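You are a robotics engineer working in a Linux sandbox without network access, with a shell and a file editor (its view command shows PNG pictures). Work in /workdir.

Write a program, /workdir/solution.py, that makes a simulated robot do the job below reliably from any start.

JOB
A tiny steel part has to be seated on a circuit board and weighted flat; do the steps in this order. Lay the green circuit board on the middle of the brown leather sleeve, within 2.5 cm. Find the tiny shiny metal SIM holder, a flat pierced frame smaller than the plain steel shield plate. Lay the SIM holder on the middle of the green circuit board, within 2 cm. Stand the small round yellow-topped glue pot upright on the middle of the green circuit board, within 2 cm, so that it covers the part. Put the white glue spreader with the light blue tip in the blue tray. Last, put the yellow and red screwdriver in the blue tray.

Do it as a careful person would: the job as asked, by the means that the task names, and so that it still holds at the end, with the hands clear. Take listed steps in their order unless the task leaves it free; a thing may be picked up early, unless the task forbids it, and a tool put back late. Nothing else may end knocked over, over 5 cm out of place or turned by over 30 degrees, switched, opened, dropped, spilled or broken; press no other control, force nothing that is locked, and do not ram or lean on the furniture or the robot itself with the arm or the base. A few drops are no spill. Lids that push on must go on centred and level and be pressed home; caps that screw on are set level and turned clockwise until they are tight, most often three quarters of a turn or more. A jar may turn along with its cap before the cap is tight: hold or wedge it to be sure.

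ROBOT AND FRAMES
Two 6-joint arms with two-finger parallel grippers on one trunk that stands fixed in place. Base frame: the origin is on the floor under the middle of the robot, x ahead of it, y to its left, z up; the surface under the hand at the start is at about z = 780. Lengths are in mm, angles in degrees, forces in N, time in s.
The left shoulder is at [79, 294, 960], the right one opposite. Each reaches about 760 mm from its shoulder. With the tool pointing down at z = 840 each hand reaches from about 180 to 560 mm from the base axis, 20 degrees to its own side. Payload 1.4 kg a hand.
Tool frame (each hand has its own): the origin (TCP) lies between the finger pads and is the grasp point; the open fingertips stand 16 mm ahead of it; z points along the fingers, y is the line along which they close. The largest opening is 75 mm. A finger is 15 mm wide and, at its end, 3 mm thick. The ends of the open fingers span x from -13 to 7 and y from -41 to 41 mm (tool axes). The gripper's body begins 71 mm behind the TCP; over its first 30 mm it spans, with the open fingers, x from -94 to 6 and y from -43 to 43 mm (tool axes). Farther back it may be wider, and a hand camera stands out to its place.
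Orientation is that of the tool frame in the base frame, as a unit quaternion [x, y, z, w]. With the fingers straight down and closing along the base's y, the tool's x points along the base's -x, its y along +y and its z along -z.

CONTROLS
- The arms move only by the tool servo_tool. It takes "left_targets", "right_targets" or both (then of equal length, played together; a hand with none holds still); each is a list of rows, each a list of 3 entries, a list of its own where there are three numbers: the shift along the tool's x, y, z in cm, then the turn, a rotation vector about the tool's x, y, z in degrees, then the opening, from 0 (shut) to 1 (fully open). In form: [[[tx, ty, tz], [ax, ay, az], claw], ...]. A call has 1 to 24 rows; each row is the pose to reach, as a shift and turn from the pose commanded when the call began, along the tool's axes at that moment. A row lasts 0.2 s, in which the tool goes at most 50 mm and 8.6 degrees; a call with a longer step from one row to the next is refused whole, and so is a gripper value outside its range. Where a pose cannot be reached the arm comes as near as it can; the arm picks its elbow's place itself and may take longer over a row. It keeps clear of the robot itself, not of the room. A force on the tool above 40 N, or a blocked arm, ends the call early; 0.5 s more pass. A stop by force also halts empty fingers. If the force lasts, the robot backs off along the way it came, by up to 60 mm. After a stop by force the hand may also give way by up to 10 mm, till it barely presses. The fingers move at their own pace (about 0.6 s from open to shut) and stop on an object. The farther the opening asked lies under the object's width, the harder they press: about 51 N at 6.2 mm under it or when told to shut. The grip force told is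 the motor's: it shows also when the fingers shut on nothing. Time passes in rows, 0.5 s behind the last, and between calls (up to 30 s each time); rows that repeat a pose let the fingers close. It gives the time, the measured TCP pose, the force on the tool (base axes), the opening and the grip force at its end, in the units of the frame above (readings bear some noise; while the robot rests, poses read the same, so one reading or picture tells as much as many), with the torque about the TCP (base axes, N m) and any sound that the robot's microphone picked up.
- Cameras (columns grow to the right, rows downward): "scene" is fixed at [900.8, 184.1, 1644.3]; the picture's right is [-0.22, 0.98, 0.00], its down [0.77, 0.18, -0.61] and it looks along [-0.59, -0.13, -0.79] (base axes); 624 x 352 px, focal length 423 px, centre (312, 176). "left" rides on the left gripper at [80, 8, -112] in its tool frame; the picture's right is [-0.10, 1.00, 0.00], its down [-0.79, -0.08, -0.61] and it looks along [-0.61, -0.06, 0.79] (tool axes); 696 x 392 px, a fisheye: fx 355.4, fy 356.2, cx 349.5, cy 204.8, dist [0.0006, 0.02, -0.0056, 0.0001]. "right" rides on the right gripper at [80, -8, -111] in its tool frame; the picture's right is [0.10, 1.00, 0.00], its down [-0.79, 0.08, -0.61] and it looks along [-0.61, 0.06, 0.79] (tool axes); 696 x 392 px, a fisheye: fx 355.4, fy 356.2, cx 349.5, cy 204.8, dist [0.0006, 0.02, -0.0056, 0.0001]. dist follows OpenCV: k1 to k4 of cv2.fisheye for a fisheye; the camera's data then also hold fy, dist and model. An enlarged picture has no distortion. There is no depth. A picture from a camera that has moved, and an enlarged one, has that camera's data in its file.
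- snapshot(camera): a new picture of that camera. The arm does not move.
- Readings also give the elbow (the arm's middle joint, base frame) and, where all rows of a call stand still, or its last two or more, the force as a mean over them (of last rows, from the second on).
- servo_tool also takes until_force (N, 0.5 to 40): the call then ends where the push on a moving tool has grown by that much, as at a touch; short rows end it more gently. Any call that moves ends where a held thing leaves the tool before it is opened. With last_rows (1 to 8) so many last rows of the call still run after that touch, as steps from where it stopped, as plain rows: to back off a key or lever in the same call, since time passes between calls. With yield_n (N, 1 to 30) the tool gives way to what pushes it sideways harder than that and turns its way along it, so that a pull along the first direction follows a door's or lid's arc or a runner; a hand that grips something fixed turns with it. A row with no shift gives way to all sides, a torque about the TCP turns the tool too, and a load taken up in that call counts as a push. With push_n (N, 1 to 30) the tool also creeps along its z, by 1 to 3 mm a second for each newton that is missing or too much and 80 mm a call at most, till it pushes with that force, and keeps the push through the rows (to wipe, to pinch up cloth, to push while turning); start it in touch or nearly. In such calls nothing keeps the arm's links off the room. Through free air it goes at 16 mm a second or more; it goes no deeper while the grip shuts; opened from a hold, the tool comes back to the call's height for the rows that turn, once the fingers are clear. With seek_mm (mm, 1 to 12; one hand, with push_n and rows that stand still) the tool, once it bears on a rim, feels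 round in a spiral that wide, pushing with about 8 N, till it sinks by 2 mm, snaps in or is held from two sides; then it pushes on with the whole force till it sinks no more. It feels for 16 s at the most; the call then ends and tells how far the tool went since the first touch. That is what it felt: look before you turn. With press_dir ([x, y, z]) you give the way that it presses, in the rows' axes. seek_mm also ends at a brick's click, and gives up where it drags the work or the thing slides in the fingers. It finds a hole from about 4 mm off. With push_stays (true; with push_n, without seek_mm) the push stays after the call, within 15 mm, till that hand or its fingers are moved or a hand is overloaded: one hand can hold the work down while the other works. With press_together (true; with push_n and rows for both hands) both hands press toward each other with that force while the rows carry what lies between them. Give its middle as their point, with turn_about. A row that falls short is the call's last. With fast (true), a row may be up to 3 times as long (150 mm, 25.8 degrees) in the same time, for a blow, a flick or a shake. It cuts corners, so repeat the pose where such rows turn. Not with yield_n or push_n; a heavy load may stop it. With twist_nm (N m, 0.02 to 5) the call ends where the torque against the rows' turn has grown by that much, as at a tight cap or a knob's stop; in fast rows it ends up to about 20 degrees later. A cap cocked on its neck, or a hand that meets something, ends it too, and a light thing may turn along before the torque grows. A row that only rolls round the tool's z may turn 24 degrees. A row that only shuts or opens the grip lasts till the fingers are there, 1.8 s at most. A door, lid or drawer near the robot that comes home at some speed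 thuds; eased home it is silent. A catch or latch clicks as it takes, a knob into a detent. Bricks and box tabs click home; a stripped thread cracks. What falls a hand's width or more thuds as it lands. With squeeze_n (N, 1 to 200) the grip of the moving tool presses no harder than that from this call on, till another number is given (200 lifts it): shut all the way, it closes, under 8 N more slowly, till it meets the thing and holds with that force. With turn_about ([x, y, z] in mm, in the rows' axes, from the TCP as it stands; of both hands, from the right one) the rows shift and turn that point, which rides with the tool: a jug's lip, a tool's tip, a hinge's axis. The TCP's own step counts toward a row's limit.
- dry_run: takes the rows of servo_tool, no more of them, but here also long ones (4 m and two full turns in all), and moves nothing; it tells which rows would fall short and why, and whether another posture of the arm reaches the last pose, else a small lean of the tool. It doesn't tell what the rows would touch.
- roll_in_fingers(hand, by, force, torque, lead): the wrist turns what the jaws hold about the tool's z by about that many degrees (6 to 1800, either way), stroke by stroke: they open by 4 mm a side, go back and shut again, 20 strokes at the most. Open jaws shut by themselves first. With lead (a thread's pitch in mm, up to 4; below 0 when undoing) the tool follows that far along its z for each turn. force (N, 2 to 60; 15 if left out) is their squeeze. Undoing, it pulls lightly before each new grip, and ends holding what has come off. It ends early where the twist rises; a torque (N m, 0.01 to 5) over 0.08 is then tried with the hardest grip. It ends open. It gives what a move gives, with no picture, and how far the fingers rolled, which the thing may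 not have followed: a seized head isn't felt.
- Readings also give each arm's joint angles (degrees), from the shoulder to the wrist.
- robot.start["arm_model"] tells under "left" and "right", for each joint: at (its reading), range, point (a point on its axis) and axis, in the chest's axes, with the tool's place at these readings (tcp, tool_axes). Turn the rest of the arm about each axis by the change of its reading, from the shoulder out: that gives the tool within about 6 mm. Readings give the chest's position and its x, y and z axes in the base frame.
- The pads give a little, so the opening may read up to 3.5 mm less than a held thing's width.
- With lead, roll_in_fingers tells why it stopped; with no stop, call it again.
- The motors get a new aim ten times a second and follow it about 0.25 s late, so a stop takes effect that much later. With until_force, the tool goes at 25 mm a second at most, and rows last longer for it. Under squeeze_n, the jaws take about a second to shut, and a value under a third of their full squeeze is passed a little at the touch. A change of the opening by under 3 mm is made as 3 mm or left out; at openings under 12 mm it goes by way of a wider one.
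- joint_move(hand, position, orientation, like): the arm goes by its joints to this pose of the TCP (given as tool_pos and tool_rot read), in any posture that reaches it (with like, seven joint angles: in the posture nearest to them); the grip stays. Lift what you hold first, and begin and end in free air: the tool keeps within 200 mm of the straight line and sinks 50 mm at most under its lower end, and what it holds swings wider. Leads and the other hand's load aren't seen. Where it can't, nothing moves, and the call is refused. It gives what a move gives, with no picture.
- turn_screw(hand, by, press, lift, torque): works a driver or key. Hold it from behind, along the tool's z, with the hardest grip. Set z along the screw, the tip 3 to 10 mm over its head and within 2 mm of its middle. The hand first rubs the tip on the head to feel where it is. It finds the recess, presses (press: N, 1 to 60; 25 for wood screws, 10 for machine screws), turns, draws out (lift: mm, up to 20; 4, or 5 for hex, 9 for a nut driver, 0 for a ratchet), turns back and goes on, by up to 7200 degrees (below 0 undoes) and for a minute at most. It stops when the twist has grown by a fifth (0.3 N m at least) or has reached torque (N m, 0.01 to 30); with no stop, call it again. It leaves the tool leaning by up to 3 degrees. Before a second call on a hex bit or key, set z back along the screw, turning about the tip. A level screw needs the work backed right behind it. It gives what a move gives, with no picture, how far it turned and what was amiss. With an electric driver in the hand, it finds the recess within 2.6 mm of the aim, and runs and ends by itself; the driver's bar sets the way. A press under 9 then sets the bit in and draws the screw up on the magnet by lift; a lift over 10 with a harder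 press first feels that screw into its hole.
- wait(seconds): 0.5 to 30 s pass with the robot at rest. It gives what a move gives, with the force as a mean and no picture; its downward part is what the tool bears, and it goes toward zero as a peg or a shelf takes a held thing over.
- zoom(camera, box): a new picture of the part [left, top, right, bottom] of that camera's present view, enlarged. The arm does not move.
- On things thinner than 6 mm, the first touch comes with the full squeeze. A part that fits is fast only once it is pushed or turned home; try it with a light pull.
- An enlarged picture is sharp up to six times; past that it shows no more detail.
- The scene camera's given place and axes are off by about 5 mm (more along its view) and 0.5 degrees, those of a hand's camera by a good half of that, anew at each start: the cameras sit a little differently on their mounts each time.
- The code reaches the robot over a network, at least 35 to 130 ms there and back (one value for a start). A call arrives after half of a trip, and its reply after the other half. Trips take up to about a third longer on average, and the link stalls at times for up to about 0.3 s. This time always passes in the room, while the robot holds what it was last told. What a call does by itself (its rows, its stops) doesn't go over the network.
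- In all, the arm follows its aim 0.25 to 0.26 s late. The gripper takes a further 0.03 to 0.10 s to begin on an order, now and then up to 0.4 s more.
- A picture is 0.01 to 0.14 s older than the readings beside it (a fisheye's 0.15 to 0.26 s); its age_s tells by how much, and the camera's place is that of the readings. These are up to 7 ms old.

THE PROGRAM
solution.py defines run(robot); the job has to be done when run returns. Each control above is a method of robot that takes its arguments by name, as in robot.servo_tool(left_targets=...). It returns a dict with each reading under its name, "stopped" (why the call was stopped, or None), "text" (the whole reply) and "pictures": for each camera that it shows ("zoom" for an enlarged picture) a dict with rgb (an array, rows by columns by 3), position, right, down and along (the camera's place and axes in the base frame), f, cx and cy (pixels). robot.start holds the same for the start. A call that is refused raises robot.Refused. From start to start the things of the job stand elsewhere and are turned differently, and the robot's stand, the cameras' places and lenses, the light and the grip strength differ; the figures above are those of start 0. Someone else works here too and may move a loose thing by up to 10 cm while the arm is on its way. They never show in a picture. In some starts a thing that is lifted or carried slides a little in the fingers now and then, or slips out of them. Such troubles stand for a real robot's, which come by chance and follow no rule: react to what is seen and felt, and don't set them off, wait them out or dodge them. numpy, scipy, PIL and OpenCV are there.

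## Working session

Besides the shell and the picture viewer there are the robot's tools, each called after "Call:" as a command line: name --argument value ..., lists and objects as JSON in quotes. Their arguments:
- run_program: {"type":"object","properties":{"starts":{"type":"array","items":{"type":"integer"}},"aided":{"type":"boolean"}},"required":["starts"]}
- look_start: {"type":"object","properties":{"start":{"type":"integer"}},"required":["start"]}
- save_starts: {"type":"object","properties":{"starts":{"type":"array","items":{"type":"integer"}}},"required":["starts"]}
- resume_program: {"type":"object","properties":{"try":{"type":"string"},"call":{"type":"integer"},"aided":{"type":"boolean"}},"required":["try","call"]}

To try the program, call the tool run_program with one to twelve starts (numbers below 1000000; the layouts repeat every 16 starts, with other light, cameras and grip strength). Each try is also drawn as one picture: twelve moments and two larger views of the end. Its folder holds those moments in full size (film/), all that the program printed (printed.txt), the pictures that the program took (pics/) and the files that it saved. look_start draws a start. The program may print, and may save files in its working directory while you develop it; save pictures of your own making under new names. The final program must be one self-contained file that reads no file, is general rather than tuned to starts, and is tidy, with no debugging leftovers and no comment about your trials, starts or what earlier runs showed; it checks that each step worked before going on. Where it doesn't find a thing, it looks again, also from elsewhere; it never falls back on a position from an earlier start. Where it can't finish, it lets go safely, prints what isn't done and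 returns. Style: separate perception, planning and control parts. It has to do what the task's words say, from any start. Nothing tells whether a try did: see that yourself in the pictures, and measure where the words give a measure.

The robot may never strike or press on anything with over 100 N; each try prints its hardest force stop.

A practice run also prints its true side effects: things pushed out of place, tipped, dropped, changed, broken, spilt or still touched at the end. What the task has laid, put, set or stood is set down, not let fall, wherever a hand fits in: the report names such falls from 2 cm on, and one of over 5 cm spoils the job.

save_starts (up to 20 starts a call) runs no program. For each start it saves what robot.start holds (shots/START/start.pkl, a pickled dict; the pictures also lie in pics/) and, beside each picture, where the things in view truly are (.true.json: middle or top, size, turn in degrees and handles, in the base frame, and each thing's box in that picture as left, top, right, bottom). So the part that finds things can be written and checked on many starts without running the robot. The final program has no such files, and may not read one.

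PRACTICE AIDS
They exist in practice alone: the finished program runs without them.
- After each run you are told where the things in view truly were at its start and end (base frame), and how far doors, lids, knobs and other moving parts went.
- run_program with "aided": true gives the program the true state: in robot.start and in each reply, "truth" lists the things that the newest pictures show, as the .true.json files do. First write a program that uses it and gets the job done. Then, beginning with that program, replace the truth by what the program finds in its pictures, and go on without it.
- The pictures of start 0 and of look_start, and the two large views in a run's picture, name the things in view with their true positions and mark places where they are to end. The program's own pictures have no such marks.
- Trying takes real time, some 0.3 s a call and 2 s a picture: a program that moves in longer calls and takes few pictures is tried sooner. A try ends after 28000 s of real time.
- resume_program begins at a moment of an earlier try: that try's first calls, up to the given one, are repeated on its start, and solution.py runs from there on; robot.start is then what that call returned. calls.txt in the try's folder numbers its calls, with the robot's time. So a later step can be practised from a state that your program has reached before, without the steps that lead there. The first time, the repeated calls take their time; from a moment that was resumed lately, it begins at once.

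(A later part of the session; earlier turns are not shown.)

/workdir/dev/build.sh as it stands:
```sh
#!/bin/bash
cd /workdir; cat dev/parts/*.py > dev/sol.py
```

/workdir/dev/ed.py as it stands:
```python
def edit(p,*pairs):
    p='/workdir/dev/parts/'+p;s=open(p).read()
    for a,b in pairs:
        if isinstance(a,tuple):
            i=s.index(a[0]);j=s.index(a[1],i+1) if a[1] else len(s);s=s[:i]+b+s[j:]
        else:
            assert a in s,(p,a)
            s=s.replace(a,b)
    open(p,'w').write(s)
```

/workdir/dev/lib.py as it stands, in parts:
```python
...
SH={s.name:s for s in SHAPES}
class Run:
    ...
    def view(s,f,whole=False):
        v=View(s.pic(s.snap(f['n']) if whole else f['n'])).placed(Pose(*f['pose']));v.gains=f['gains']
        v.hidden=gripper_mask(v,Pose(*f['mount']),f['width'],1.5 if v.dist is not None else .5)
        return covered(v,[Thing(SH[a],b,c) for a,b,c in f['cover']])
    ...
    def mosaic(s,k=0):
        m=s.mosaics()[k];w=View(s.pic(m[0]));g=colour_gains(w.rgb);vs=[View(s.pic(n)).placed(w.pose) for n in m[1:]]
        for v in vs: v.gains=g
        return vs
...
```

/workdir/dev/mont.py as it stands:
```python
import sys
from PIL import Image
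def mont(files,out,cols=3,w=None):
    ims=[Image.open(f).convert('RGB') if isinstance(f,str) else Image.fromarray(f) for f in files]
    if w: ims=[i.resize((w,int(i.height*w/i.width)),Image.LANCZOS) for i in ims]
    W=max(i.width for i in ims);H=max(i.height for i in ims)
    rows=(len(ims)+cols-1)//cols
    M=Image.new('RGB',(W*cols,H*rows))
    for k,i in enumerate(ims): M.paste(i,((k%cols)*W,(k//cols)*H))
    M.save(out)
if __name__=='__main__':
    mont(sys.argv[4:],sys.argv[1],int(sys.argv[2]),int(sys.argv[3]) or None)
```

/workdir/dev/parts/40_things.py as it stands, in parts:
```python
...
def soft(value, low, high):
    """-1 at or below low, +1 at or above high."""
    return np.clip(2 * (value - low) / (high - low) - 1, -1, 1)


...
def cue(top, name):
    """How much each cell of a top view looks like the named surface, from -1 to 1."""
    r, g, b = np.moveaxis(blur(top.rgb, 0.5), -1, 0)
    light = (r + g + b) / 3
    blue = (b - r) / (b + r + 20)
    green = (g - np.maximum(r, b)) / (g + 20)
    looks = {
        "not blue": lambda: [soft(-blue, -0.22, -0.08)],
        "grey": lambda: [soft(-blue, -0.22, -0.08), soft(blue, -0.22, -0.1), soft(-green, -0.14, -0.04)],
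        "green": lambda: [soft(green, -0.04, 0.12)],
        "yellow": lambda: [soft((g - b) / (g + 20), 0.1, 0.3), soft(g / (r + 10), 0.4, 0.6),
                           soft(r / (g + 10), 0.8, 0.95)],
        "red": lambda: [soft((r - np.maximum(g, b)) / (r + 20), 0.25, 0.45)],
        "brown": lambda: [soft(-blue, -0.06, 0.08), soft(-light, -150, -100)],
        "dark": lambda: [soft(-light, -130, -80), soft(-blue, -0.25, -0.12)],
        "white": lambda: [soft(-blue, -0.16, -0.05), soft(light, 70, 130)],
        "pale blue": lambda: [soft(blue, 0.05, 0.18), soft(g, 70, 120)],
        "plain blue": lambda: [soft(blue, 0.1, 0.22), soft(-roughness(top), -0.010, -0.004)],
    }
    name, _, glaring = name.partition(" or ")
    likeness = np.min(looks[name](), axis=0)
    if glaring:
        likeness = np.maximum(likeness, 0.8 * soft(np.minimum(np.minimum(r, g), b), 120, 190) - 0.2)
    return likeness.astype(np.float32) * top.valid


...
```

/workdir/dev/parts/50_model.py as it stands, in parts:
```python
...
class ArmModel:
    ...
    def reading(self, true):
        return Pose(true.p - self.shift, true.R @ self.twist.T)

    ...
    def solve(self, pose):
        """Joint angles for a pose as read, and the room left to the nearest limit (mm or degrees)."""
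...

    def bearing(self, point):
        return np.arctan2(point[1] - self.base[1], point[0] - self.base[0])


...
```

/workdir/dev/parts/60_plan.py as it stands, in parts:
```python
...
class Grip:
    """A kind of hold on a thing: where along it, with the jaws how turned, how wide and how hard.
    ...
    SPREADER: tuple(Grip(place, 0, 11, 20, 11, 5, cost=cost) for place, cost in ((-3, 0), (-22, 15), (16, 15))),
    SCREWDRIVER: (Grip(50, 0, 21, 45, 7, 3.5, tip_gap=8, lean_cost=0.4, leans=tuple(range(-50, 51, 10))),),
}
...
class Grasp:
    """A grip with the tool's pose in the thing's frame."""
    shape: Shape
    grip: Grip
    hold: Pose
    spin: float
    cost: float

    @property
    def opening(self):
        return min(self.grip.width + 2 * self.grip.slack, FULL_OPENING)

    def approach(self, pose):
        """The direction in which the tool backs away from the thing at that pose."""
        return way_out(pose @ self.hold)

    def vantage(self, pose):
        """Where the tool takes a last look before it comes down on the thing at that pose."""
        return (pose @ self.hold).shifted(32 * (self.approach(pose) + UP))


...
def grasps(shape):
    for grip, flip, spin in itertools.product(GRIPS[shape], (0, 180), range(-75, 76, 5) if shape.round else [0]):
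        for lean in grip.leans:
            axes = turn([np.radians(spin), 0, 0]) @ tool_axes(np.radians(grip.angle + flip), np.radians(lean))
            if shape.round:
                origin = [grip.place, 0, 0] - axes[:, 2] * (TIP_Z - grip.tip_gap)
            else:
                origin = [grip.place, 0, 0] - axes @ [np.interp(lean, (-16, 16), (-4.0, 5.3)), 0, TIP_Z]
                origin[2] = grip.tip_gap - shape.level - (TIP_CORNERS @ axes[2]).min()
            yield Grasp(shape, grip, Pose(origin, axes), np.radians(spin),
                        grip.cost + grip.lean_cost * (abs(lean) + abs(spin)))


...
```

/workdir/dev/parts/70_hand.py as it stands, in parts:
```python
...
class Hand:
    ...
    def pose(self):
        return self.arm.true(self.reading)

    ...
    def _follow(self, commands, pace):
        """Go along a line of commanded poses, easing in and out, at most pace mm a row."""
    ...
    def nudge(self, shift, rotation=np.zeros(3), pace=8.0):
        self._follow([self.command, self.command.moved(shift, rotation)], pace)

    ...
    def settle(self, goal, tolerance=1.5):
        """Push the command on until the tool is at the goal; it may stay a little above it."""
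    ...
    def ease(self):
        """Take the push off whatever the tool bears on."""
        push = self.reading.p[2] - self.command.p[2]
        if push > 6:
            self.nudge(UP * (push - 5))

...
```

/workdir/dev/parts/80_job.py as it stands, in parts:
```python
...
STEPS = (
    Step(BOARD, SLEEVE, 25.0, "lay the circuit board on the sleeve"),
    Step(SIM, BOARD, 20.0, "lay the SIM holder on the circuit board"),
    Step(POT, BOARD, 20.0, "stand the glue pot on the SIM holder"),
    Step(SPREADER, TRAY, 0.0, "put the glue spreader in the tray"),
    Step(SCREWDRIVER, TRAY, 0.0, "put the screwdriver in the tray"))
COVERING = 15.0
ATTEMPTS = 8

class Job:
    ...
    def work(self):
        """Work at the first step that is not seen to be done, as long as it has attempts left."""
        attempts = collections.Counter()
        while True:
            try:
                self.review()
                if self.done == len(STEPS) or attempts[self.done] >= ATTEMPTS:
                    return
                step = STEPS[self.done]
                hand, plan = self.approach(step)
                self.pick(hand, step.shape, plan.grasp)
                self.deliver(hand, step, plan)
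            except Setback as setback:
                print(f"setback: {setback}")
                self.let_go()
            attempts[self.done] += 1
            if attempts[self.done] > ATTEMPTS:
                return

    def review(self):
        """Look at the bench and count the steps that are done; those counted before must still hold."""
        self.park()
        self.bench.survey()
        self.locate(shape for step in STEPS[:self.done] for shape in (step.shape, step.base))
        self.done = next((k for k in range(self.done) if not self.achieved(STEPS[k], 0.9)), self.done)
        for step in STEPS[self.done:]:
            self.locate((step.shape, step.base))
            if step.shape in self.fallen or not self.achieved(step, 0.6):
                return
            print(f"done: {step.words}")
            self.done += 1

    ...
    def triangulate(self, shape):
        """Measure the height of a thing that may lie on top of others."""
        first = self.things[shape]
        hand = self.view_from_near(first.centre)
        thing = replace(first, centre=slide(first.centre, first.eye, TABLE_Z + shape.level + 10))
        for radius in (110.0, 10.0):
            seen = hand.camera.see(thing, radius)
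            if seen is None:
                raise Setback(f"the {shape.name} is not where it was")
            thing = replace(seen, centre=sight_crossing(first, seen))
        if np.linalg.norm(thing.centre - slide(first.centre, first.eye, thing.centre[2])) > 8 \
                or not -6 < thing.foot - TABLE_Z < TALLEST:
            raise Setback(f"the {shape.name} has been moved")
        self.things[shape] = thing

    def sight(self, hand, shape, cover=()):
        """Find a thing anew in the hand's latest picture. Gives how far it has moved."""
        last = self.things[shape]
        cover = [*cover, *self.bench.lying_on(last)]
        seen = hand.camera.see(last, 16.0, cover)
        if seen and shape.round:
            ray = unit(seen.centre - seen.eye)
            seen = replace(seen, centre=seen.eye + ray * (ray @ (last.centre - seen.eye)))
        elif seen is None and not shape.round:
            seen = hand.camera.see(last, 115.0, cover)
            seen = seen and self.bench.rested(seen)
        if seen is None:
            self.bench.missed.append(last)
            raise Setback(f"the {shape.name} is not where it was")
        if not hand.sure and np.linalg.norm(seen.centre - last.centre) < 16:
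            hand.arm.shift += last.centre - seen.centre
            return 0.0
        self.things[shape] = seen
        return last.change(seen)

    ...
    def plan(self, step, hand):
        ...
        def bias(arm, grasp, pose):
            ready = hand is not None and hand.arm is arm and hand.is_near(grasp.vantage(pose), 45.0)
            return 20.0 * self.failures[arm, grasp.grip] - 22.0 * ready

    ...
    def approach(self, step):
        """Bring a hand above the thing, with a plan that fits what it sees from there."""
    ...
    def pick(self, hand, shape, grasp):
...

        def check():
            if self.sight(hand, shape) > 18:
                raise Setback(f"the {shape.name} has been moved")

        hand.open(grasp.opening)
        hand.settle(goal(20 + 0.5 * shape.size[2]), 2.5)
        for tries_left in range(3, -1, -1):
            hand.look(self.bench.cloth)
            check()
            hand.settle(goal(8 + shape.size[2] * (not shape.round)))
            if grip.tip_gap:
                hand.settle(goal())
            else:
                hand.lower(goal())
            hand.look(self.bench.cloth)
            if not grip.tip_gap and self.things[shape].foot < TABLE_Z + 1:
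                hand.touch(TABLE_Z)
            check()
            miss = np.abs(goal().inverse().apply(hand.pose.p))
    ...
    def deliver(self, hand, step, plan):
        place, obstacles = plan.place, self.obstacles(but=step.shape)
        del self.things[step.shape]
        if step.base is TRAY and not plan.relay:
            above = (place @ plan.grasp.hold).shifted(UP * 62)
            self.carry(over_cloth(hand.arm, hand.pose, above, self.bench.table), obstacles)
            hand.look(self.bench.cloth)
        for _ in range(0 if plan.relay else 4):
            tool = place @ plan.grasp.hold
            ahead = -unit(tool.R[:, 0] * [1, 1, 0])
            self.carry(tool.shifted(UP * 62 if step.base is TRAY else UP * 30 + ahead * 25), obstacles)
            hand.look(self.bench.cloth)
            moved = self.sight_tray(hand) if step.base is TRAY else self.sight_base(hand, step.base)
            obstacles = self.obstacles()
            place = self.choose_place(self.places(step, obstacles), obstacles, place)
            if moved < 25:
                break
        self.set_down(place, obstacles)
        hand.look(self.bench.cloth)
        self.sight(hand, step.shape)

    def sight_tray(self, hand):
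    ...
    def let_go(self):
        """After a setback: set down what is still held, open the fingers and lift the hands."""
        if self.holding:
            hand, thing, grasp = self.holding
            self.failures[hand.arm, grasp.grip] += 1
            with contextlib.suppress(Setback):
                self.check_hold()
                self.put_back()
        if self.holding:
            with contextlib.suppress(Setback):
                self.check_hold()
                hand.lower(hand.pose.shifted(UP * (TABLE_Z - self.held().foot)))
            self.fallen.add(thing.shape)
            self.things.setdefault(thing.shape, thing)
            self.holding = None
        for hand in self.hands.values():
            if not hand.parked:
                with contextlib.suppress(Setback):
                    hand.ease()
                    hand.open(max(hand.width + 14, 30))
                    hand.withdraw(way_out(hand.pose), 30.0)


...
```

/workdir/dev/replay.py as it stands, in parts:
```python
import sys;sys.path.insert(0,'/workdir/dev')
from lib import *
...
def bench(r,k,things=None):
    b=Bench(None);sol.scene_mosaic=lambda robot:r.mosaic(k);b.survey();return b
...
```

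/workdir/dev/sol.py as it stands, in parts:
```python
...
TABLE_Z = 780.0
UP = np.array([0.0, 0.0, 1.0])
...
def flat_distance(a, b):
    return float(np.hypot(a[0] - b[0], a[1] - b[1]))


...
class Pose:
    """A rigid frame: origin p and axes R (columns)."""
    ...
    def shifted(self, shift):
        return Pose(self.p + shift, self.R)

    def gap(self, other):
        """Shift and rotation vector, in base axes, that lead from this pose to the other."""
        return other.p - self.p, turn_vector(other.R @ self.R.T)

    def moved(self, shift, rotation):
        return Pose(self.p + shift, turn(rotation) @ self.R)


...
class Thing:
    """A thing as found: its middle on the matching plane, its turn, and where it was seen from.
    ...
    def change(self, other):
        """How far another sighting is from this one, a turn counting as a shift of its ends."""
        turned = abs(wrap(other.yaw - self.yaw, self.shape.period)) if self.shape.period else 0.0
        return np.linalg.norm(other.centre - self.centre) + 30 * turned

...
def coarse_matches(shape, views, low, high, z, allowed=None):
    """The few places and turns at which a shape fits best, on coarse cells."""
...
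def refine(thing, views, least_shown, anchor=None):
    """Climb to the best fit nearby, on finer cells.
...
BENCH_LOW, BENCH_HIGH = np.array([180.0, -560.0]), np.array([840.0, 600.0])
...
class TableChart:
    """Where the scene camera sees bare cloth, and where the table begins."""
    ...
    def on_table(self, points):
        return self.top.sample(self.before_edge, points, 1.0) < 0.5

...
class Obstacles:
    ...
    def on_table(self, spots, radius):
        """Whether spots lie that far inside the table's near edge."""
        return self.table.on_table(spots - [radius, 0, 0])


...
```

```bash
cd /workdir; cat > /tmp/e.py <<'EOF'
import sys; sys.path.insert(0,'/workdir/dev')
from ed import edit
edit('50_model.py',
('''    def bearing(self, point):''','''    def primed(self, command, reading, wanted):
        """The command with most of the shoulder's friction taken up, for a move from reading to wanted.

        Without this, the other joints would set off alone whenever the shoulder has to turn back.
        """
        aim, at, goal = (self.solve(pose)[0] for pose in (command, reading, wanted))
        reach = flat_distance(reading.p, self.base)
        rising, sinking = np.radians([-0.23 - 0.001 * reach, 0.27 + 0.0005 * reach])
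        lead = aim[1] - at[1]
        if lead > 2 * sinking or abs(goal[1] - at[1]) < 5e-4:
            return command
        extra = max(sinking - lead, 0) if goal[1] > at[1] else min(rising - lead, 0)
        return command.moved(*self.pose(aim).gap(self.pose(aim + [0, extra, 0, 0, 0, 0])))

    def bearing(self, point):'''))
edit('70_hand.py',
('''        self._follow([self.command, self.command.moved(shift, rotation)], pace)''',
'''        primed = self.arm.primed(self.command, self.reading, self.reading.moved(shift, rotation))
        self._follow([self.command, primed, primed.moved(shift, rotation)], pace)'''),
('''        if push > 6:
            self.nudge(UP * (push - 5))''','''        if push > 6:
            self._follow([self.command, self.command.shifted(UP * (push - 5))], 8.0)'''))
edit('60_plan.py',
("Grip(50, 0, 21, 45, 7, 3.5,","Grip(50, 0, 21, 45, 8, 7,"),
("    hold: Pose\n    spin: float\n","    hold: Pose\n    flip: int\n    spin: float\n"),
("Pose(origin, axes), np.radians(spin),","Pose(origin, axes), flip, np.radians(spin),"))
edit('80_job.py',
("ATTEMPTS = 8","ATTEMPTS = 10"),
('''    def sight(self, hand, shape, cover=()):
        """Find a thing anew in the hand's latest picture. Gives how far it has moved."""''',
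'''    def sight(self, hand, shape, cover=(), needed=True):
        """Find a thing anew in the hand's latest picture. Gives how far it is seen to have moved."""'''),
('''        if seen is None:
            self.bench.missed''','''        if seen is None and not needed:
            return 0.0
        if seen is None:
            self.bench.missed'''),
('''        def check():
            if self.sight(hand, shape) > 18:''','''        def check(needed):
            if self.sight(hand, shape, needed=needed) > 18:'''),
('''            check()
            hand.settle(goal(8''','''            check(needed=True)
            hand.settle(goal(8'''),
('''            check()
            miss''','''            check(needed=False)
            miss'''),
("self.failures[arm, grasp.grip] - 22.0","self.failures[arm, grasp.grip, grasp.flip] - 22.0"),
("            self.failures[hand.arm, grasp.grip] += 1\n",""),
('''                step = STEPS[self.done]
                hand, plan = self.approach(step)
                self.pick(hand, step.shape, plan.grasp)
                self.deliver(hand, step, plan)
''','''                self.attempt(STEPS[self.done])
'''),
('''    def review(self):''','''    def attempt(self, step):
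        """Move the step's thing once; a grasp that leads to a setback is remembered."""
        hand, plan = self.approach(step)
        try:
            self.pick(hand, step.shape, plan.grasp)
            self.deliver(hand, step, plan)
        except Setback:
            self.failures[hand.arm, plan.grasp.grip, plan.grasp.flip] += 1.0 if self.holding else 0.5
            raise

    def review(self):'''),
("        self.sight(hand, step.shape)\n","        self.sight(hand, step.shape, needed=False)\n"),
)
EOF
python3 /tmp/e.py; dev/build.sh; cat dev/evalfind.py | head -40; cat dev/replay.py | head -30
```

```text
import sys,pickle,json,time,glob;sys.path.insert(0,'/workdir/dev')
from sol import *; import rec, sol
np.set_printoptions(precision=1,suppress=True,linewidth=200)
NAMES={'brown leather phone sleeve':SLEEVE,'green circuit board':BOARD,'sim holder':SIM,'screen glue pot':POT,'glue spreader':SPREADER,'yellow and red screwdriver':SCREWDRIVER,'parts tray':TRAY}
def truth(s):
    T={}
    for c in('scene','left','right'):
        for t in json.load(open(f'/workdir/shots/{s%16}/pics/000_{c}.true.json'))['things']:
            if 'centre' in t and t['name'] in NAMES:T[t['name']]=t
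    return T
def ev(tag,views,T,only=None):
    out=tag
    for n,sh in NAMES.items():
        if only and sh.name[:3] not in only.split(',') and sh.name.split()[-1][:3] not in only.split(','):continue
        t=T[n];cand=[]
        orig=sol.refine
        def rf(a,b):
            r=orig(a,b);cand.append(r);return r
        sol.refine=rf;t0=time.time()
        sol.find(sh,views,(200,-480),(800,560),t['foot_top_z'][0]);sol.refine=orig
        good=[c for c in cand if flat_distance(c.centre,t['centre'])<25];bad=[c.score for c in cand if flat_distance(c.centre,t['centre'])>=25]
        if good:
            g=max(good,key=lambda c:c.score);dy=np.degrees(wrap(g.yaw-np.radians(t['yaw']+(90 if sh is SIM else 0)),sh.period or 1e-9))
            out+=' |%s %.2f/%.2f %3.0f %3.0f %3.0f'%(sh.name.split()[-1][:3],g.score,max(bad,default=0),*(g.centre[:2]-t['centre'][:2]),dy)+('!' if g.score<max(bad+[sh.accept]) else '')
        else: out+=' |%s MISS/%.2f!'%(sh.name.split()[-1][:3],max(bad,default=0))
    print(out,flush=True)
def mosaic(run):
    log=rec.load(run);vs=[];g=None
    for i,l in enumerate(log):
        if l[0]=='snapshot' and l[1]['camera']=='scene' and g is None: g=colour_gains(rec.pic(log,i)['rgb'])
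        elif l[0]=='zoom' and l[1]['camera']=='scene': v=View(rec.pic(log,i));v.gains=g;vs.append(v)
        elif vs: break
    return vs
if __name__=='__main__':
    only=sys.argv[1] if sys.argv[1]!='all' else None
    for a in sys.argv[2:]:
        if a.isdigit():
            v=View(pickle.load(open(f'/workdir/shots/{a}/start.pkl','rb'))['pictures']['scene']);v.gains=colour_gains(v.rgb);ev('%4s'%a,[v],truth(int(a)),only)
        else: s=int(a.split('start')[-1]);ev('%4d'%s,mosaic(a),truth(s),only)
import sys;sys.path.insert(0,'/workdir/dev')
from lib import *
import collections
def bench(r,k,things=None):
    b=Bench(None);sol.scene_mosaic=lambda robot:r.mosaic(k);b.survey();return b
def arms(lay):
    s=pickle.load(open(f'/workdir/shots/{lay}/start.pkl','rb'));return [ArmModel(s,h) for h in HANDS]
```

```bash
cd /workdir; cat > dev/evalsee.py <<'EOF'
"""re-run logged hand-camera sightings of a shape: evalsee.py shape runs.. ; prints low scores"""
import sys;sys.path.insert(0,'/workdir/dev')
from lib import *
from multiprocessing import Pool
def one(a):
    tag,name=a;r=Run(tag);out=[]
    for f in r.finds:
        if f['shape']!=name or f['args'][0]>30: continue
        e=Thing(SH[name],f['centre'],f['yaw'],certain=True);v=r.view(f)
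        s=refine(e,[v],0.3,e.centre)
        out.append((tag,f['n'],round(s.score,2),f['found'] and round(f['found'][2],2),round(s.change(e),1)))
    return out
def scene(a):
    tag,name=a;r=Run(tag);vs=r.mosaic(0);sh=SH[name];tb=TableChart(vs)
    c=[refine(g,vs,0.7) for g in coarse_matches(sh,vs,BENCH_LOW,BENCH_HIGH,TABLE_Z+sh.level,lambda s:tb.on_table(s+[10,0,0]))]
    c.sort(key=lambda t:-t.score);return round(c[0].score,2),round(max([t.score for t in c if flat_distance(t.centre,c[0].centre)>30],default=0),2)
if __name__=='__main__':
    name=[n for n in SH if sys.argv[1] in n][0]
    tags=[os.path.basename(d) for p in sys.argv[2:] for d in sorted(glob.glob(f'/workdir/runs/{p}_*'))]
    with Pool(os.cpu_count()) as p:
        res=sum(p.map(one,[(t,name) for t in tags]),[]);sc=np.array([x[2] for x in res])
        print(len(res),'pct',np.percentile(sc,(2,10,50)).round(2).tolist());print(sorted(res,key=lambda x:x[2])[:14])
        s=np.array(p.map(scene,[(t,name) for t in tags]));print('scene true min',s[:,0].min(),'false max',np.sort(s[:,1])[-4:].tolist())
EOF
nproc; time python3 dev/evalsee.py spreader 016 017 018
```

```text
2
135 pct [0.38, 0.52, 0.84]
[('018_start75', 506, 0.37, None, np.float64(0.7)), ('018_start75', 622, 0.37, None, np.float64(0.8)), ('018_start75', 738, 0.37, None, np.float64(0.6)), ('018_start75', 448, 0.38, None, np.float64(0.8)), ('018_start75', 795, 0.38, None, np.float64(0.9)), ('018_start75', 564, 0.39, None, np.float64(0.8)), ('018_start75', 680, 0.39, None, np.float64(0.7)), ('018_start75', 395, 0.4, None, np.float64(0.4)), ('018_start91', 377, 0.43, 0.43, np.float64(0.2)), ('016_start13', 302, 0.46, 0.46, np.float64(3.1)), ('016_start43', 300, 0.46, 0.46, np.float64(0.7)), ('017_start55', 507, 0.46, 0.46, np.float64(0.3)), ('016_start33',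 319, 0.5, 0.5, np.float64(0.6)), ('018_start85', 300, 0.52, 0.52, np.float64(1.4))]
scene true min 0.79 false max [0.64, 0.64, 0.65, 0.67]
real	1m12.573s
user	2m14.904s
sys	0m0.915s
```

```bash
cd /workdir; cp dev/parts/40_things.py /tmp/40.bak; python3 - <<'EOF'
import sys; sys.path.insert(0,'/workdir/dev')
from ed import edit
edit('40_things.py',("soft(light, 70, 130)","soft(light, 40, 120)"),("soft(g, 70, 120)","soft(g, 45, 115)"))
EOF
dev/build.sh; python3 dev/evalsee.py spreader 016 017 018 | cut -c1-400
```

```text
135 pct [0.5, 0.62, 0.84]
[('018_start75', 506, 0.49, None, np.float64(0.9)), ('018_start75', 622, 0.49, None, np.float64(1.0)), ('018_start75', 738, 0.5, None, np.float64(0.5)), ('018_start75', 795, 0.5, None, np.float64(0.9)), ('018_start75', 448, 0.51, None, np.float64(0.9)), ('018_start75', 680, 0.51, None, np.float64(1.0)), ('018_start75', 395, 0.52, None, np.float64(0.5)), ('018_start75', 564, 0.52, None, np.float64(
scene true min 0.79 false max [0.66, 0.66, 0.67, 0.67]
```

Call:
run_program --starts '[75,65,76,67,69,78,80,86]' --aided true

```text
start 75: the program ran to its end; ended at 496 s after 479 calls; force stops 0; side effects: none; picture: runs/019_start75/film.png
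truly, at the start (base frame, mm): green circuit board middle [406.0, 300.0, 781.0], turned 176.0 degrees; brown leather phone sleeve middle [499.0, 127.0, 782.0], turned -82.0 degrees; sim holder middle [518.0, 11.0, 781.0], turned 90.0 degrees; screen glue pot middle [359.0, 243.0, 786.0], turned -2.0 degrees; glue spreader middle [318.0, -37.0, 786.0], turned 108.0 degrees; parts tray top [420.0, -270.0, 783.0], turned 0.0 degrees; yellow and red screwdriver middle [688.0, 7.0, 808.0], turned -75.0 degrees; black circuit board middle [420.0, -200.0, 785.0], turned 5.0 degrees; parts tray middle [420.0, -270.0, 800.0], turned 0.0 degrees; spare phone battery middle [420.0, -320.0, 786.0], turned 2.0 degrees; mobile phone middle [597.0, -126.0, 784.0], turned 2.0 degrees; spare phone battery middle [600.0, -244.0, 782.0], turned -88.0 degrees; heating plate dial middle [586.0, 373.0, 811.0], turned to 0.0 degrees (shut 0.0, open 270.0); white corner bracket middle [595.0, 63.0, 781.0], turned -90.0 degrees; charger start key middle [573.0, -363.0, 797.0], slid to -0.0 (shut 0.0, open 2.0); battery charger middle [635.0, -335.0, 799.0], turned -90.0 degrees
truly, at the end (base frame, mm): green circuit board middle [496.0, 126.0, 786.0], turned -113.0 degrees; brown leather phone sleeve middle [499.0, 127.0, 782.0], turned -82.0 degrees; screen glue pot middle [494.0, 127.0, 796.0], turned 6.0 degrees; glue spreader middle [478.0, -243.0, 790.0], turned 88.0 degrees; parts tray top [419.0, -270.0, 783.0], turned 0.0 degrees; yellow and red screwdriver middle [360.0, -303.0, 794.0], turned 90.0 degrees; spare phone battery middle [420.0, -320.0, 786.0], turned 2.0 degrees; parts tray middle [419.0, -270.0, 800.0], turned 0.0 degrees; black circuit board middle [420.0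, -200.0, 785.0], turned 5.0 degrees; heating plate dial middle [586.0, 373.0, 811.0], turned to 0.0 degrees (shut 0.0, open 270.0)
truly, parts that move: heating plate dial turns from 0 (shut) to 270 (open) degrees: 0 at the start, 0 to 0 on the way, 0 at the end; charger start key slides from 0 (shut) to 2 (open) mm: -0 at the start, -0 to -0 on the way, -0 at the end; cell tester slider slides from 0 (shut) to 4 (open) mm: -0 at the start, -0 to -0 on the way, -0 at the end; remote list key slides from 0 (shut) to 1 (open) mm: -0 at the start, -0 to -0 on the way, -0 at the end; tweezers upper leg turns from 0 (shut) to 3 (open) degrees: -0 at the start, -0 to -0 on the way, -0 at the end; remote number seven key slides from 0 (shut) to 1 (open) mm: -0 at the start, -0 to -0 on the way, -0 at the end; remote number zero key slides from 0 (shut) to 1 (open) mm: -0 at the start, -0 to -0 on the way, -0 at the end; remote number four key slides from 0 (shut) to 1 (open) mm: -0 at the start, -0 to -0 on the way, -0 at the end
done: lay the circuit board on the sleeve
setback: stopped in row 7 (left hand): the held thing left the tool; the commanded pose is now the measured one
done: lay the SIM holder on the circuit board
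done: stand the glue pot on the SIM holder
done: put the glue spreader in the tray
done: put the screwdriver in the tray

start 65: the program ran to its end; ended at 483 s after 482 calls; force stops 0; side effects: none; picture: runs/019_start65/film.png
truly, at the start (base frame, mm): green circuit board middle [466.0, 322.0, 781.0], turned 158.0 degrees; brown leather phone sleeve middle [386.0, 213.0, 782.0], turned 18.0 degrees; sim holder middle [367.0, 87.0, 781.0], turned -174.0 degrees; screen glue pot middle [441.0, 401.0, 786.0], turned -42.0 degrees; glue spreader middle [321.0, -48.0, 786.0], turned 60.0 degrees; parts tray top [420.0, -270.0, 783.0], turned 0.0 degrees; yellow and red screwdriver middle [688.0, 7.0, 808.0], turned -75.0 degrees; black circuit board middle [420.0, -200.0, 785.0], turned 5.0 degrees; parts tray middle [420.0, -270.0, 800.0], turned 0.0 degrees; spare phone battery middle [420.0, -320.0, 786.0], turned 2.0 degrees; heating plate dial middle [586.0, 373.0, 811.0], turned to 0.0 degrees (shut 0.0, open 270.0); cell tester middle [605.0, 265.0, 794.0], turned -90.0 degrees; cell tester slider middle [623.0, 294.0, 807.0], slid to -0.0 (shut 0.0, open 4.0); mobile phone middle [597.0, -126.0, 784.0], turned 2.0 degrees; white corner bracket middle [595.0, 64.0, 781.0], turned -90.0 degrees; phone battery middle [645.0, 126.0, 786.0], turned -125.0 degrees
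truly, at the end (base frame, mm): green circuit board middle [388.0, 212.0, 786.0], turned -163.0 degrees; brown leather phone sleeve middle [386.0, 213.0, 782.0], turned 18.0 degrees; screen glue pot middle [385.0, 214.0, 796.0], turned -25.0 degrees; glue spreader middle [361.0, -220.0, 790.0], turned -91.0 degrees; parts tray top [420.0, -270.0, 783.0], turned 0.0 degrees; yellow and red screwdriver middle [477.0, -301.0, 794.0], turned 90.0 degrees; spare phone battery middle [420.0, -320.0, 786.0], turned 2.0 degrees; parts tray middle [420.0, -270.0, 800.0], turned 0.0 degrees; black circuit board middle [420.0, -200.0, 785.0], turned 5.0 degrees; heating plate dial middle [586.0, 373.0, 811.0], turned to 0.0 degrees (shut 0.0, open 270.0)
truly, parts that move: heating plate dial turns from 0 (shut) to 270 (open) degrees: 0 at the start, 0 to 0 on the way, 0 at the end; cell tester slider slides from 0 (shut) to 4 (open) mm: -0 at the start, -0 to -0 on the way, -0 at the end; charger start key slides from 0 (shut) to 2 (open) mm: -0 at the start, -0 to -0 on the way, -0 at the end; remote list key slides from 0 (shut) to 1 (open) mm: -0 at the start, -0 to -0 on the way, -0 at the end; remote number zero key slides from 0 (shut) to 1 (open) mm: -0 at the start, -0 to -0 on the way, -0 at the end; remote number seven key slides from 0 (shut) to 1 (open) mm: -0 at the start, -0 to -0 on the way, -0 at the end; remote last key slides from 0 (shut) to 1 (open) mm: -0 at the start, -0 to -0 on the way, -0 at the end; remote number eight key slides from 0 (shut) to 1 (open) mm: -0 at the start, -0 to -0 on the way, -0 at the end
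done: lay the circuit board on the sleeve
setback: stopped in row 14 (left hand): the held thing left the tool; the commanded pose is now the measured one
done: lay the SIM holder on the circuit board
done: stand the glue pot on the SIM holder
done: put the glue spreader in the tray
done: put the screwdriver in the tray

start 76: the program ran to its end; ended at 434 s after 476 calls; force stops 0; side effects: none; picture: runs/019_start76/film.png
truly, at the start (base frame, mm): green circuit board middle [467.0, 414.0, 781.0], turned 134.0 degrees; brown leather phone sleeve middle [507.0, 184.0, 782.0], turned 37.0 degrees; sim holder middle [532.0, 90.0, 781.0], turned -2.0 degrees; screen glue pot middle [406.0, 407.0, 786.0], turned -14.0 degrees; glue spreader middle [448.0, 6.0, 786.0], turned 68.0 degrees; parts tray top [470.0, -220.0, 783.0], turned 0.0 degrees; yellow and red screwdriver middle [738.0, 57.0, 808.0], turned -75.0 degrees; black circuit board middle [470.0, -150.0, 785.0], turned 5.0 degrees; parts tray middle [470.0, -220.0, 800.0], turned 0.0 degrees; spare phone battery middle [470.0, -270.0, 786.0], turned 2.0 degrees; white corner bracket middle [645.0, 114.0, 781.0], turned -90.0 degrees; cell tester middle [655.0, 315.0, 794.0], turned -90.0 degrees; mobile phone middle [647.0, -76.0, 784.0], turned 2.0 degrees; phone battery middle [695.0, 176.0, 786.0], turned -125.0 degrees
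truly, at the end (base frame, mm): green circuit board middle [506.0, 183.0, 786.0], turned -144.0 degrees; brown leather phone sleeve middle [507.0, 184.0, 782.0], turned 37.0 degrees; screen glue pot middle [508.0, 184.0, 796.0], turned -128.0 degrees; glue spreader middle [416.0, -183.0, 790.0], turned 91.0 degrees; parts tray top [470.0, -220.0, 783.0], turned 0.0 degrees; yellow and red screwdriver middle [532.0, -250.0, 794.0], turned 88.0 degrees; spare phone battery middle [470.0, -270.0, 786.0], turned 2.0 degrees; parts tray middle [470.0, -220.0, 800.0], turned 0.0 degrees; black circuit board middle [470.0, -150.0, 785.0], turned 5.0 degrees
truly, parts that move: heating plate dial turns from 0 (shut) to 270 (open) degrees: 0 at the start, 0 to 0 on the way, 0 at the end; cell tester slider slides from 0 (shut) to 4 (open) mm: -0 at the start, -0 to -0 on the way, -0 at the end; tweezers upper leg turns from 0 (shut) to 3 (open) degrees: -0 at the start, -0 to -0 on the way, -0 at the end; remote list key slides from 0 (shut) to 1 (open) mm: -0 at the start, -0 to -0 on the way, -0 at the end; remote number seven key slides from 0 (shut) to 1 (open) mm: -0 at the start, -0 to -0 on the way, -0 at the end; remote number zero key slides from 0 (shut) to 1 (open) mm: -0 at the start, -0 to -0 on the way, -0 at the end; remote number four key slides from 0 (shut) to 1 (open) mm: -0 at the start, -0 to -0 on the way, -0 at the end; remote last key slides from 0 (shut) to 1 (open) mm: -0 at the start, -0 to -0 on the way, -0 at the end
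setback: the circuit board is not where it was
done: lay the circuit board on the sleeve
done: lay the SIM holder on the circuit board
done: stand the glue pot on the SIM holder
done: put the glue spreader in the tray
done: put the screwdriver in the tray

start 67: the program ran to its end; ended at 432 s after 452 calls; force stops 0; side effects: none; picture: runs/019_start67/film.png
truly, at the start (base frame, mm): green circuit board middle [441.0, 351.0, 781.0], turned -77.0 degrees; brown leather phone sleeve middle [443.0, 179.0, 782.0], turned -166.0 degrees; sim holder middle [493.0, -30.0, 781.0], turned -179.0 degrees; screen glue pot middle [328.0, 278.0, 786.0], turned 121.0 degrees; glue spreader middle [354.0, -41.0, 786.0], turned -80.0 degrees; parts tray top [420.0, -270.0, 783.0], turned 0.0 degrees; yellow and red screwdriver middle [688.0, 7.0, 808.0], turned -75.0 degrees; black circuit board middle [420.0, -200.0, 785.0], turned 5.0 degrees; parts tray middle [420.0, -270.0, 800.0], turned 0.0 degrees; spare phone battery middle [420.0, -320.0, 786.0], turned 2.0 degrees; mobile phone middle [597.0, -126.0, 784.0], turned 2.0 degrees; white corner bracket middle [595.0, 63.0, 781.0], turned -90.0 degrees; heating plate dial middle [586.0, 373.0, 811.0], turned to 0.0 degrees (shut 0.0, open 270.0); spare phone battery middle [600.0, -244.0, 782.0], turned -88.0 degrees
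truly, at the end (base frame, mm): green circuit board middle [444.0, 178.0, 786.0], turned 13.0 degrees; brown leather phone sleeve middle [443.0, 179.0, 782.0], turned -166.0 degrees; screen glue pot middle [442.0, 178.0, 796.0], turned 133.0 degrees; glue spreader middle [364.0, -256.0, 790.0], turned -91.0 degrees; parts tray top [420.0, -270.0, 783.0], turned 0.0 degrees; yellow and red screwdriver middle [477.0, -304.0, 794.0], turned 89.0 degrees; spare phone battery middle [420.0, -320.0, 786.0], turned 2.0 degrees; parts tray middle [420.0, -270.0, 800.0], turned 0.0 degrees; black circuit board middle [420.0, -200.0, 785.0], turned 5.0 degrees; heating plate dial middle [586.0, 373.0, 811.0], turned to 0.0 degrees (shut 0.0, open 270.0)
truly, parts that move: heating plate dial turns from 0 (shut) to 270 (open) degrees: 0 at the start, 0 to 0 on the way, 0 at the end; charger start key slides from 0 (shut) to 2 (open) mm: -0 at the start, -0 to -0 on the way, -0 at the end; cell tester slider slides from 0 (shut) to 4 (open) mm: -0 at the start, -0 to -0 on the way, -0 at the end; remote list key slides from 0 (shut) to 1 (open) mm: -0 at the start, -0 to -0 on the way, -0 at the end; tweezers upper leg turns from 0 (shut) to 3 (open) degrees: -0 at the start, -0 to -0 on the way, -0 at the end; remote number seven key slides from 0 (shut) to 1 (open) mm: -0 at the start, -0 to -0 on the way, -0 at the end; remote number zero key slides from 0 (shut) to 1 (open) mm: -0 at the start, -0 to -0 on the way, -0 at the end; remote last key slides from 0 (shut) to 1 (open) mm: -0 at the start, -0 to -0 on the way, -0 at the end
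done: lay the circuit board on the sleeve
setback: the SIM holder is not where it was
done: lay the SIM holder on the circuit board
done: stand the glue pot on the SIM holder
done: put the glue spreader in the tray
done: put the screwdriver in the tray

start 69: the program ran to its end; ended at 423 s after 424 calls; force stops 0; side effects: none; picture: runs/019_start69/film.png
truly, at the start (base frame, mm): green circuit board middle [488.0, 354.0, 781.0], turned -10.0 degrees; brown leather phone sleeve middle [430.0, 220.0, 782.0], turned -68.0 degrees; sim holder middle [523.0, 116.0, 781.0], turned 69.0 degrees; screen glue pot middle [326.0, 351.0, 786.0], turned -50.0 degrees; glue spreader middle [314.0, -64.0, 786.0], turned 67.0 degrees; parts tray top [420.0, -270.0, 783.0], turned 0.0 degrees; yellow and red screwdriver middle [688.0, 7.0, 808.0], turned -75.0 degrees; black circuit board middle [420.0, -200.0, 785.0], turned 5.0 degrees; parts tray middle [420.0, -270.0, 800.0], turned 0.0 degrees; heating plate dial middle [586.0, 373.0, 811.0], turned to 0.0 degrees (shut 0.0, open 270.0); spare phone battery middle [420.0, -320.0, 786.0], turned 2.0 degrees; cell tester middle [605.0, 265.0, 794.0], turned -90.0 degrees; cell tester slider middle [623.0, 294.0, 807.0], slid to -0.0 (shut 0.0, open 4.0); mobile phone middle [597.0, -126.0, 784.0], turned 2.0 degrees; white corner bracket middle [595.0, 64.0, 781.0], turned -90.0 degrees; remote number zero key middle [625.0, -14.0, 797.0], slid to -0.0 (shut 0.0, open 1.0)
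truly, at the end (base frame, mm): green circuit board middle [432.0, 218.0, 786.0], turned -67.0 degrees; brown leather phone sleeve middle [432.0, 221.0, 782.0], turned -68.0 degrees; screen glue pot middle [433.0, 219.0, 796.0], turned -165.0 degrees; glue spreader middle [356.0, -251.0, 790.0], turned -91.0 degrees; parts tray top [418.0, -270.0, 783.0], turned 0.0 degrees; yellow and red screwdriver middle [488.0, -301.0, 794.0], turned 91.0 degrees; spare phone battery middle [418.0, -320.0, 786.0], turned 2.0 degrees; parts tray middle [418.0, -270.0, 800.0], turned 0.0 degrees; black circuit board middle [418.0, -200.0, 785.0], turned 5.0 degrees; charger start key middle [573.0, -363.0, 797.0], slid to -0.0 (shut 0.0, open 2.0)
truly, parts that move: heating plate dial turns from 0 (shut) to 270 (open) degrees: 0 at the start, 0 to 0 on the way, 0 at the end; cell tester slider slides from 0 (shut) to 4 (open) mm: -0 at the start, -0 to -0 on the way, -0 at the end; remote number zero key slides from 0 (shut) to 1 (open) mm: -0 at the start, -0 to -0 on the way, -0 at the end; remote number eight key slides from 0 (shut) to 1 (open) mm: -0 at the start, -0 to -0 on the way, -0 at the end; remote number five key slides from 0 (shut) to 1 (open) mm: -0 at the start, -0 to -0 on the way, -0 at the end; charger start key slides from 0 (shut) to 2 (open) mm: -0 at the start, -0 to -0 on the way, -0 at the end; tweezers upper leg turns from 0 (shut) to 3 (open) degrees: -0 at the start, -0 to -0 on the way, -0 at the end; remote number one key slides from 0 (shut) to 1 (open) mm: -0 at the start, -0 to -0 on the way, -0 at the end
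done: lay the circuit board on the sleeve
done: lay the SIM holder on the circuit board
done: stand the glue pot on the SIM holder
done: put the glue spreader in the tray
done: put the screwdriver in the tray

start 78: the program ran to its end; ended at 804 s after 848 calls; force stops 0; side effects: none; picture: runs/019_start78/film.png
truly, at the start (base frame, mm): green circuit board middle [549.0, 370.0, 781.0], turned -92.0 degrees; brown leather phone sleeve middle [474.0, 38.0, 782.0], turned -35.0 degrees; sim holder middle [468.0, -76.0, 781.0], turned 26.0 degrees; screen glue pot middle [350.0, 305.0, 786.0], turned -87.0 degrees; glue spreader middle [332.0, -40.0, 786.0], turned -47.0 degrees; parts tray top [420.0, -320.0, 783.0], turned 0.0 degrees; yellow and red screwdriver middle [688.0, -43.0, 808.0], turned -75.0 degrees; black circuit board middle [420.0, -250.0, 785.0], turned 5.0 degrees; parts tray middle [420.0, -320.0, 800.0], turned 0.0 degrees; spare phone battery middle [420.0, -370.0, 786.0], turned 2.0 degrees; mobile phone middle [597.0, -176.0, 784.0], turned 2.0 degrees; white corner bracket middle [595.0, 13.0, 781.0], turned -90.0 degrees; spare phone battery middle [600.0, -294.0, 782.0], turned -88.0 degrees; remote number six key middle [649.0, -77.0, 797.0], slid to -0.0 (shut 0.0, open 1.0); heating plate dial middle [586.0, 323.0, 811.0], turned to 0.0 degrees (shut 0.0, open 270.0); remote number three key middle [660.0, -76.0, 797.0], slid to -0.0 (shut 0.0, open 1.0)
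truly, at the end (base frame, mm): green circuit board middle [549.0, 370.0, 781.0], turned -92.0 degrees; brown leather phone sleeve middle [474.0, 38.0, 782.0], turned -35.0 degrees; sim holder middle [468.0, -76.0, 781.0], turned 26.0 degrees; screen glue pot middle [350.0, 305.0, 786.0], turned -87.0 degrees; glue spreader middle [332.0, -40.0, 786.0], turned -47.0 degrees; parts tray top [420.0, -320.0, 783.0], turned 0.0 degrees; yellow and red screwdriver middle [688.0, -41.0, 808.0], turned -76.0 degrees; spare phone battery middle [420.0, -370.0, 786.0], turned 2.0 degrees; parts tray middle [420.0, -320.0, 800.0], turned 0.0 degrees; black circuit board middle [420.0, -250.0, 785.0], turned 5.0 degrees; charger start key middle [573.0, -413.0, 797.0], slid to -0.0 (shut 0.0, open 2.0); heating plate dial middle [586.0, 323.0, 811.0], turned to 0.0 degrees (shut 0.0, open 270.0); spare phone battery middle [600.0, -294.0, 782.0], turned -88.0 degrees
truly, parts that move: remote number six key slides from 0 (shut) to 1 (open) mm: -0 at the start, -0 to -0 on the way, -0 at the end; heating plate dial turns from 0 (shut) to 270 (open) degrees: 0 at the start, 0 to 0 on the way, 0 at the end; remote number three key slides from 0 (shut) to 1 (open) mm: -0 at the start, -0 to -0 on the way, -0 at the end; charger start key slides from 0 (shut) to 2 (open) mm: -0 at the start, -0 to -0 on the way, -0 at the end; ultrasonic bath start key slides from 0 (shut) to 2 (open) mm: -0 at the start, -0 to -0 on the way, -0 at the end; cell tester slider slides from 0 (shut) to 4 (open) mm: -0 at the start, -0 to -0 on the way, -0 at the end; tweezers upper leg turns from 0 (shut) to 3 (open) degrees: -0 at the start, -0 to -0 on the way, -0 at the end; remote last key slides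 from 0 (shut) to 1 (open) mm: -0 at the start, -0 to -0 on the way, -0 at the end
setback: the circuit board is not where it was
setback: the circuit board is not held: the fingers are 0 mm apart
setback: the circuit board is not where it was
setback: the circuit board is not where it was
setback: the circuit board is not where it was
setback: the circuit board is not held: the fingers are 0 mm apart
setback: the circuit board is not where it was
setback: the circuit board is not where it was
setback: the circuit board is not where it was
setback: the circuit board is not where it was
not done: lay the circuit board on the sleeve
not done: lay the SIM holder on the circuit board
not done: stand the glue pot on the SIM holder
not done: put the glue spreader in the tray
not done: put the screwdriver in the tray

start 80: the program ran to its end; ended at 703 s after 733 calls; force stops 0; side effects: none; picture: runs/019_start80/film.png
truly, at the start (base frame, mm): green circuit board middle [354.0, 314.0, 781.0], turned -65.0 degrees; brown leather phone sleeve middle [433.0, 126.0, 782.0], turned 107.0 degrees; sim holder middle [406.0, 12.0, 781.0], turned 30.0 degrees; screen glue pot middle [362.0, 404.0, 786.0], turned -6.0 degrees; glue spreader middle [292.0, 6.0, 786.0], turned 168.0 degrees; parts tray top [370.0, -270.0, 783.0], turned 0.0 degrees; yellow and red screwdriver middle [638.0, 7.0, 808.0], turned -75.0 degrees; black circuit board middle [370.0, -200.0, 785.0], turned 5.0 degrees; parts tray middle [370.0, -270.0, 800.0], turned 0.0 degrees; cell tester middle [555.0, 265.0, 794.0], turned -90.0 degrees; heating plate dial middle [536.0, 373.0, 811.0], turned to 0.0 degrees (shut 0.0, open 270.0); cell tester slider middle [573.0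, 294.0, 807.0], slid to -0.0 (shut 0.0, open 4.0); spare phone battery middle [370.0, -320.0, 786.0], turned 2.0 degrees; white corner bracket middle [545.0, 64.0, 781.0], turned -90.0 degrees; mobile phone middle [547.0, -126.0, 784.0], turned 2.0 degrees; phone battery middle [595.0, 126.0, 786.0], turned -125.0 degrees
truly, at the end (base frame, mm): green circuit board middle [437.0, 124.0, 786.0], turned -72.0 degrees; brown leather phone sleeve middle [433.0, 126.0, 782.0], turned 107.0 degrees; screen glue pot middle [437.0, 124.0, 796.0], turned -104.0 degrees; glue spreader middle [428.0, -236.0, 790.0], turned 89.0 degrees; parts tray top [370.0, -270.0, 783.0], turned 0.0 degrees; yellow and red screwdriver middle [307.0, -303.0, 794.0], turned 89.0 degrees; spare phone battery middle [370.0, -320.0, 786.0], turned 2.0 degrees; parts tray middle [370.0, -270.0, 800.0], turned 0.0 degrees; black circuit board middle [370.0, -200.0, 785.0], turned 5.0 degrees; charger start key middle [523.0, -363.0, 797.0], slid to -0.0 (shut 0.0, open 2.0); heating plate dial middle [536.0, 373.0, 811.0], turned to 0.0 degrees (shut 0.0, open 270.0); cell tester slider middle [573.0, 294.0, 807.0], slid to -0.0 (shut 0.0, open 4.0); battery charger middle [585.0, -335.0, 799.0], turned -90.0 degrees; cell tester middle [555.0, 265.0, 794.0], turned -90.0 degrees; spare phone battery middle [550.0, -244.0, 782.0], turned -88.0 degrees; heating plate middle [610.0, 435.0, 815.0], turned -90.0 degrees
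truly, parts that move: heating plate dial turns from 0 (shut) to 270 (open) degrees: 0 at the start, 0 to 0 on the way, 0 at the end; cell tester slider slides from 0 (shut) to 4 (open) mm: -0 at the start, -0 to -0 on the way, -0 at the end; remote last key slides from 0 (shut) to 1 (open) mm: -0 at the start, -0 to -0 on the way, -0 at the end; remote number zero key slides from 0 (shut) to 1 (open) mm: -0 at the start, -0 to -0 on the way, -0 at the end; remote list key slides from 0 (shut) to 1 (open) mm: -0 at the start, -0 to -0 on the way, -0 at the end; charger start key slides from 0 (shut) to 2 (open) mm: -0 at the start, -0 to -0 on the way, -0 at the end; remote number seven key slides from 0 (shut) to 1 (open) mm: -0 at the start, -0 to -0 on the way, -0 at the end; remote number four key slides from 0 (shut) to 1 (open) mm: -0 at the start, -0 to -0 on the way, -0 at the end
done: lay the circuit board on the sleeve
setback: the SIM holder has been moved
setback: stopped in row 2 (left hand): the held thing left the tool; the commanded pose is now the measured one
setback: stopped in row 3 (right hand): the held thing left the tool; the commanded pose is now the measured one
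setback: stopped in row 2 (right hand): the held thing left the tool; the commanded pose is now the measured one
setback: stopped in row 14 (right hand): the held thing left the tool; the commanded pose is now the measured one
done: lay the SIM holder on the circuit board
setback: stopped in row 8 (left hand): the held thing left the tool; the commanded pose is now the measured one
done: stand the glue pot on the SIM holder
done: put the glue spreader in the tray
done: put the screwdriver in the tray

start 86: the program ran to its end; ended at 462 s after 446 calls; force stops 0; side effects: none; picture: runs/019_start86/film.png
truly, at the start (base frame, mm): green circuit board middle [502.0, 447.0, 781.0], turned -134.0 degrees; brown leather phone sleeve middle [479.0, 148.0, 782.0], turned -86.0 degrees; sim holder middle [406.0, 20.0, 781.0], turned 96.0 degrees; screen glue pot middle [361.0, 242.0, 786.0], turned 139.0 degrees; glue spreader middle [479.0, -1.0, 786.0], turned -43.0 degrees; parts tray top [420.0, -270.0, 783.0], turned 0.0 degrees; yellow and red screwdriver middle [688.0, 7.0, 808.0], turned -75.0 degrees; black circuit board middle [420.0, -200.0, 785.0], turned 5.0 degrees; parts tray middle [420.0, -270.0, 800.0], turned 0.0 degrees; spare phone battery middle [420.0, -320.0, 786.0], turned 2.0 degrees; mobile phone middle [597.0, -126.0, 784.0], turned 2.0 degrees; remote last key middle [627.0, -30.0, 797.0], slid to -0.0 (shut 0.0, open 1.0); spare phone battery middle [600.0, -244.0, 782.0], turned -88.0 degrees; remote number zero key middle [625.0, -14.0, 797.0], slid to -0.0 (shut 0.0, open 1.0); white corner bracket middle [595.0, 64.0, 781.0], turned -90.0 degrees; remote number eight key middle [636.0, -12.0, 797.0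], slid to -0.0 (shut 0.0, open 1.0)
truly, at the end (base frame, mm): green circuit board middle [480.0, 151.0, 786.0], turned 94.0 degrees; brown leather phone sleeve middle [479.0, 148.0, 782.0], turned -86.0 degrees; screen glue pot middle [482.0, 152.0, 796.0], turned 24.0 degrees; glue spreader middle [473.0, -252.0, 790.0], turned -90.0 degrees; parts tray top [415.0, -270.0, 783.0], turned 0.0 degrees; yellow and red screwdriver middle [351.0, -315.0, 794.0], turned 92.0 degrees; spare phone battery middle [416.0, -320.0, 786.0], turned 2.0 degrees; parts tray middle [415.0, -270.0, 800.0], turned 0.0 degrees; black circuit board middle [416.0, -200.0, 785.0], turned 5.0 degrees; charger start key middle [573.0, -363.0, 797.0], slid to -0.0 (shut 0.0, open 2.0)
truly, parts that move: remote last key slides from 0 (shut) to 1 (open) mm: -0 at the start, -0 to -0 on the way, -0 at the end; remote number zero key slides from 0 (shut) to 1 (open) mm: -0 at the start, -0 to -0 on the way, -0 at the end; remote number eight key slides from 0 (shut) to 1 (open) mm: -0 at the start, -0 to -0 on the way, -0 at the end; charger start key slides from 0 (shut) to 2 (open) mm: -0 at the start, -0 to -0 on the way, -0 at the end; heating plate dial turns from 0 (shut) to 270 (open) degrees: 0 at the start, 0 to 0 on the way, 0 at the end; cell tester slider slides from 0 (shut) to 4 (open) mm: -0 at the start, -0 to -0 on the way, -0 at the end; ultrasonic bath start key slides from 0 (shut) to 2 (open) mm: -0 at the start, -0 to -0 on the way, -0 at the end; remote number seven key slides from 0 (shut) to 1 (open) mm: -0 at the start, -0 to -0 on the way, -0 at the end
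done: lay the circuit board on the sleeve
done: lay the SIM holder on the circuit board
done: stand the glue pot on the SIM holder
done: put the glue spreader in the tray
done: put the screwdriver in the tray
```

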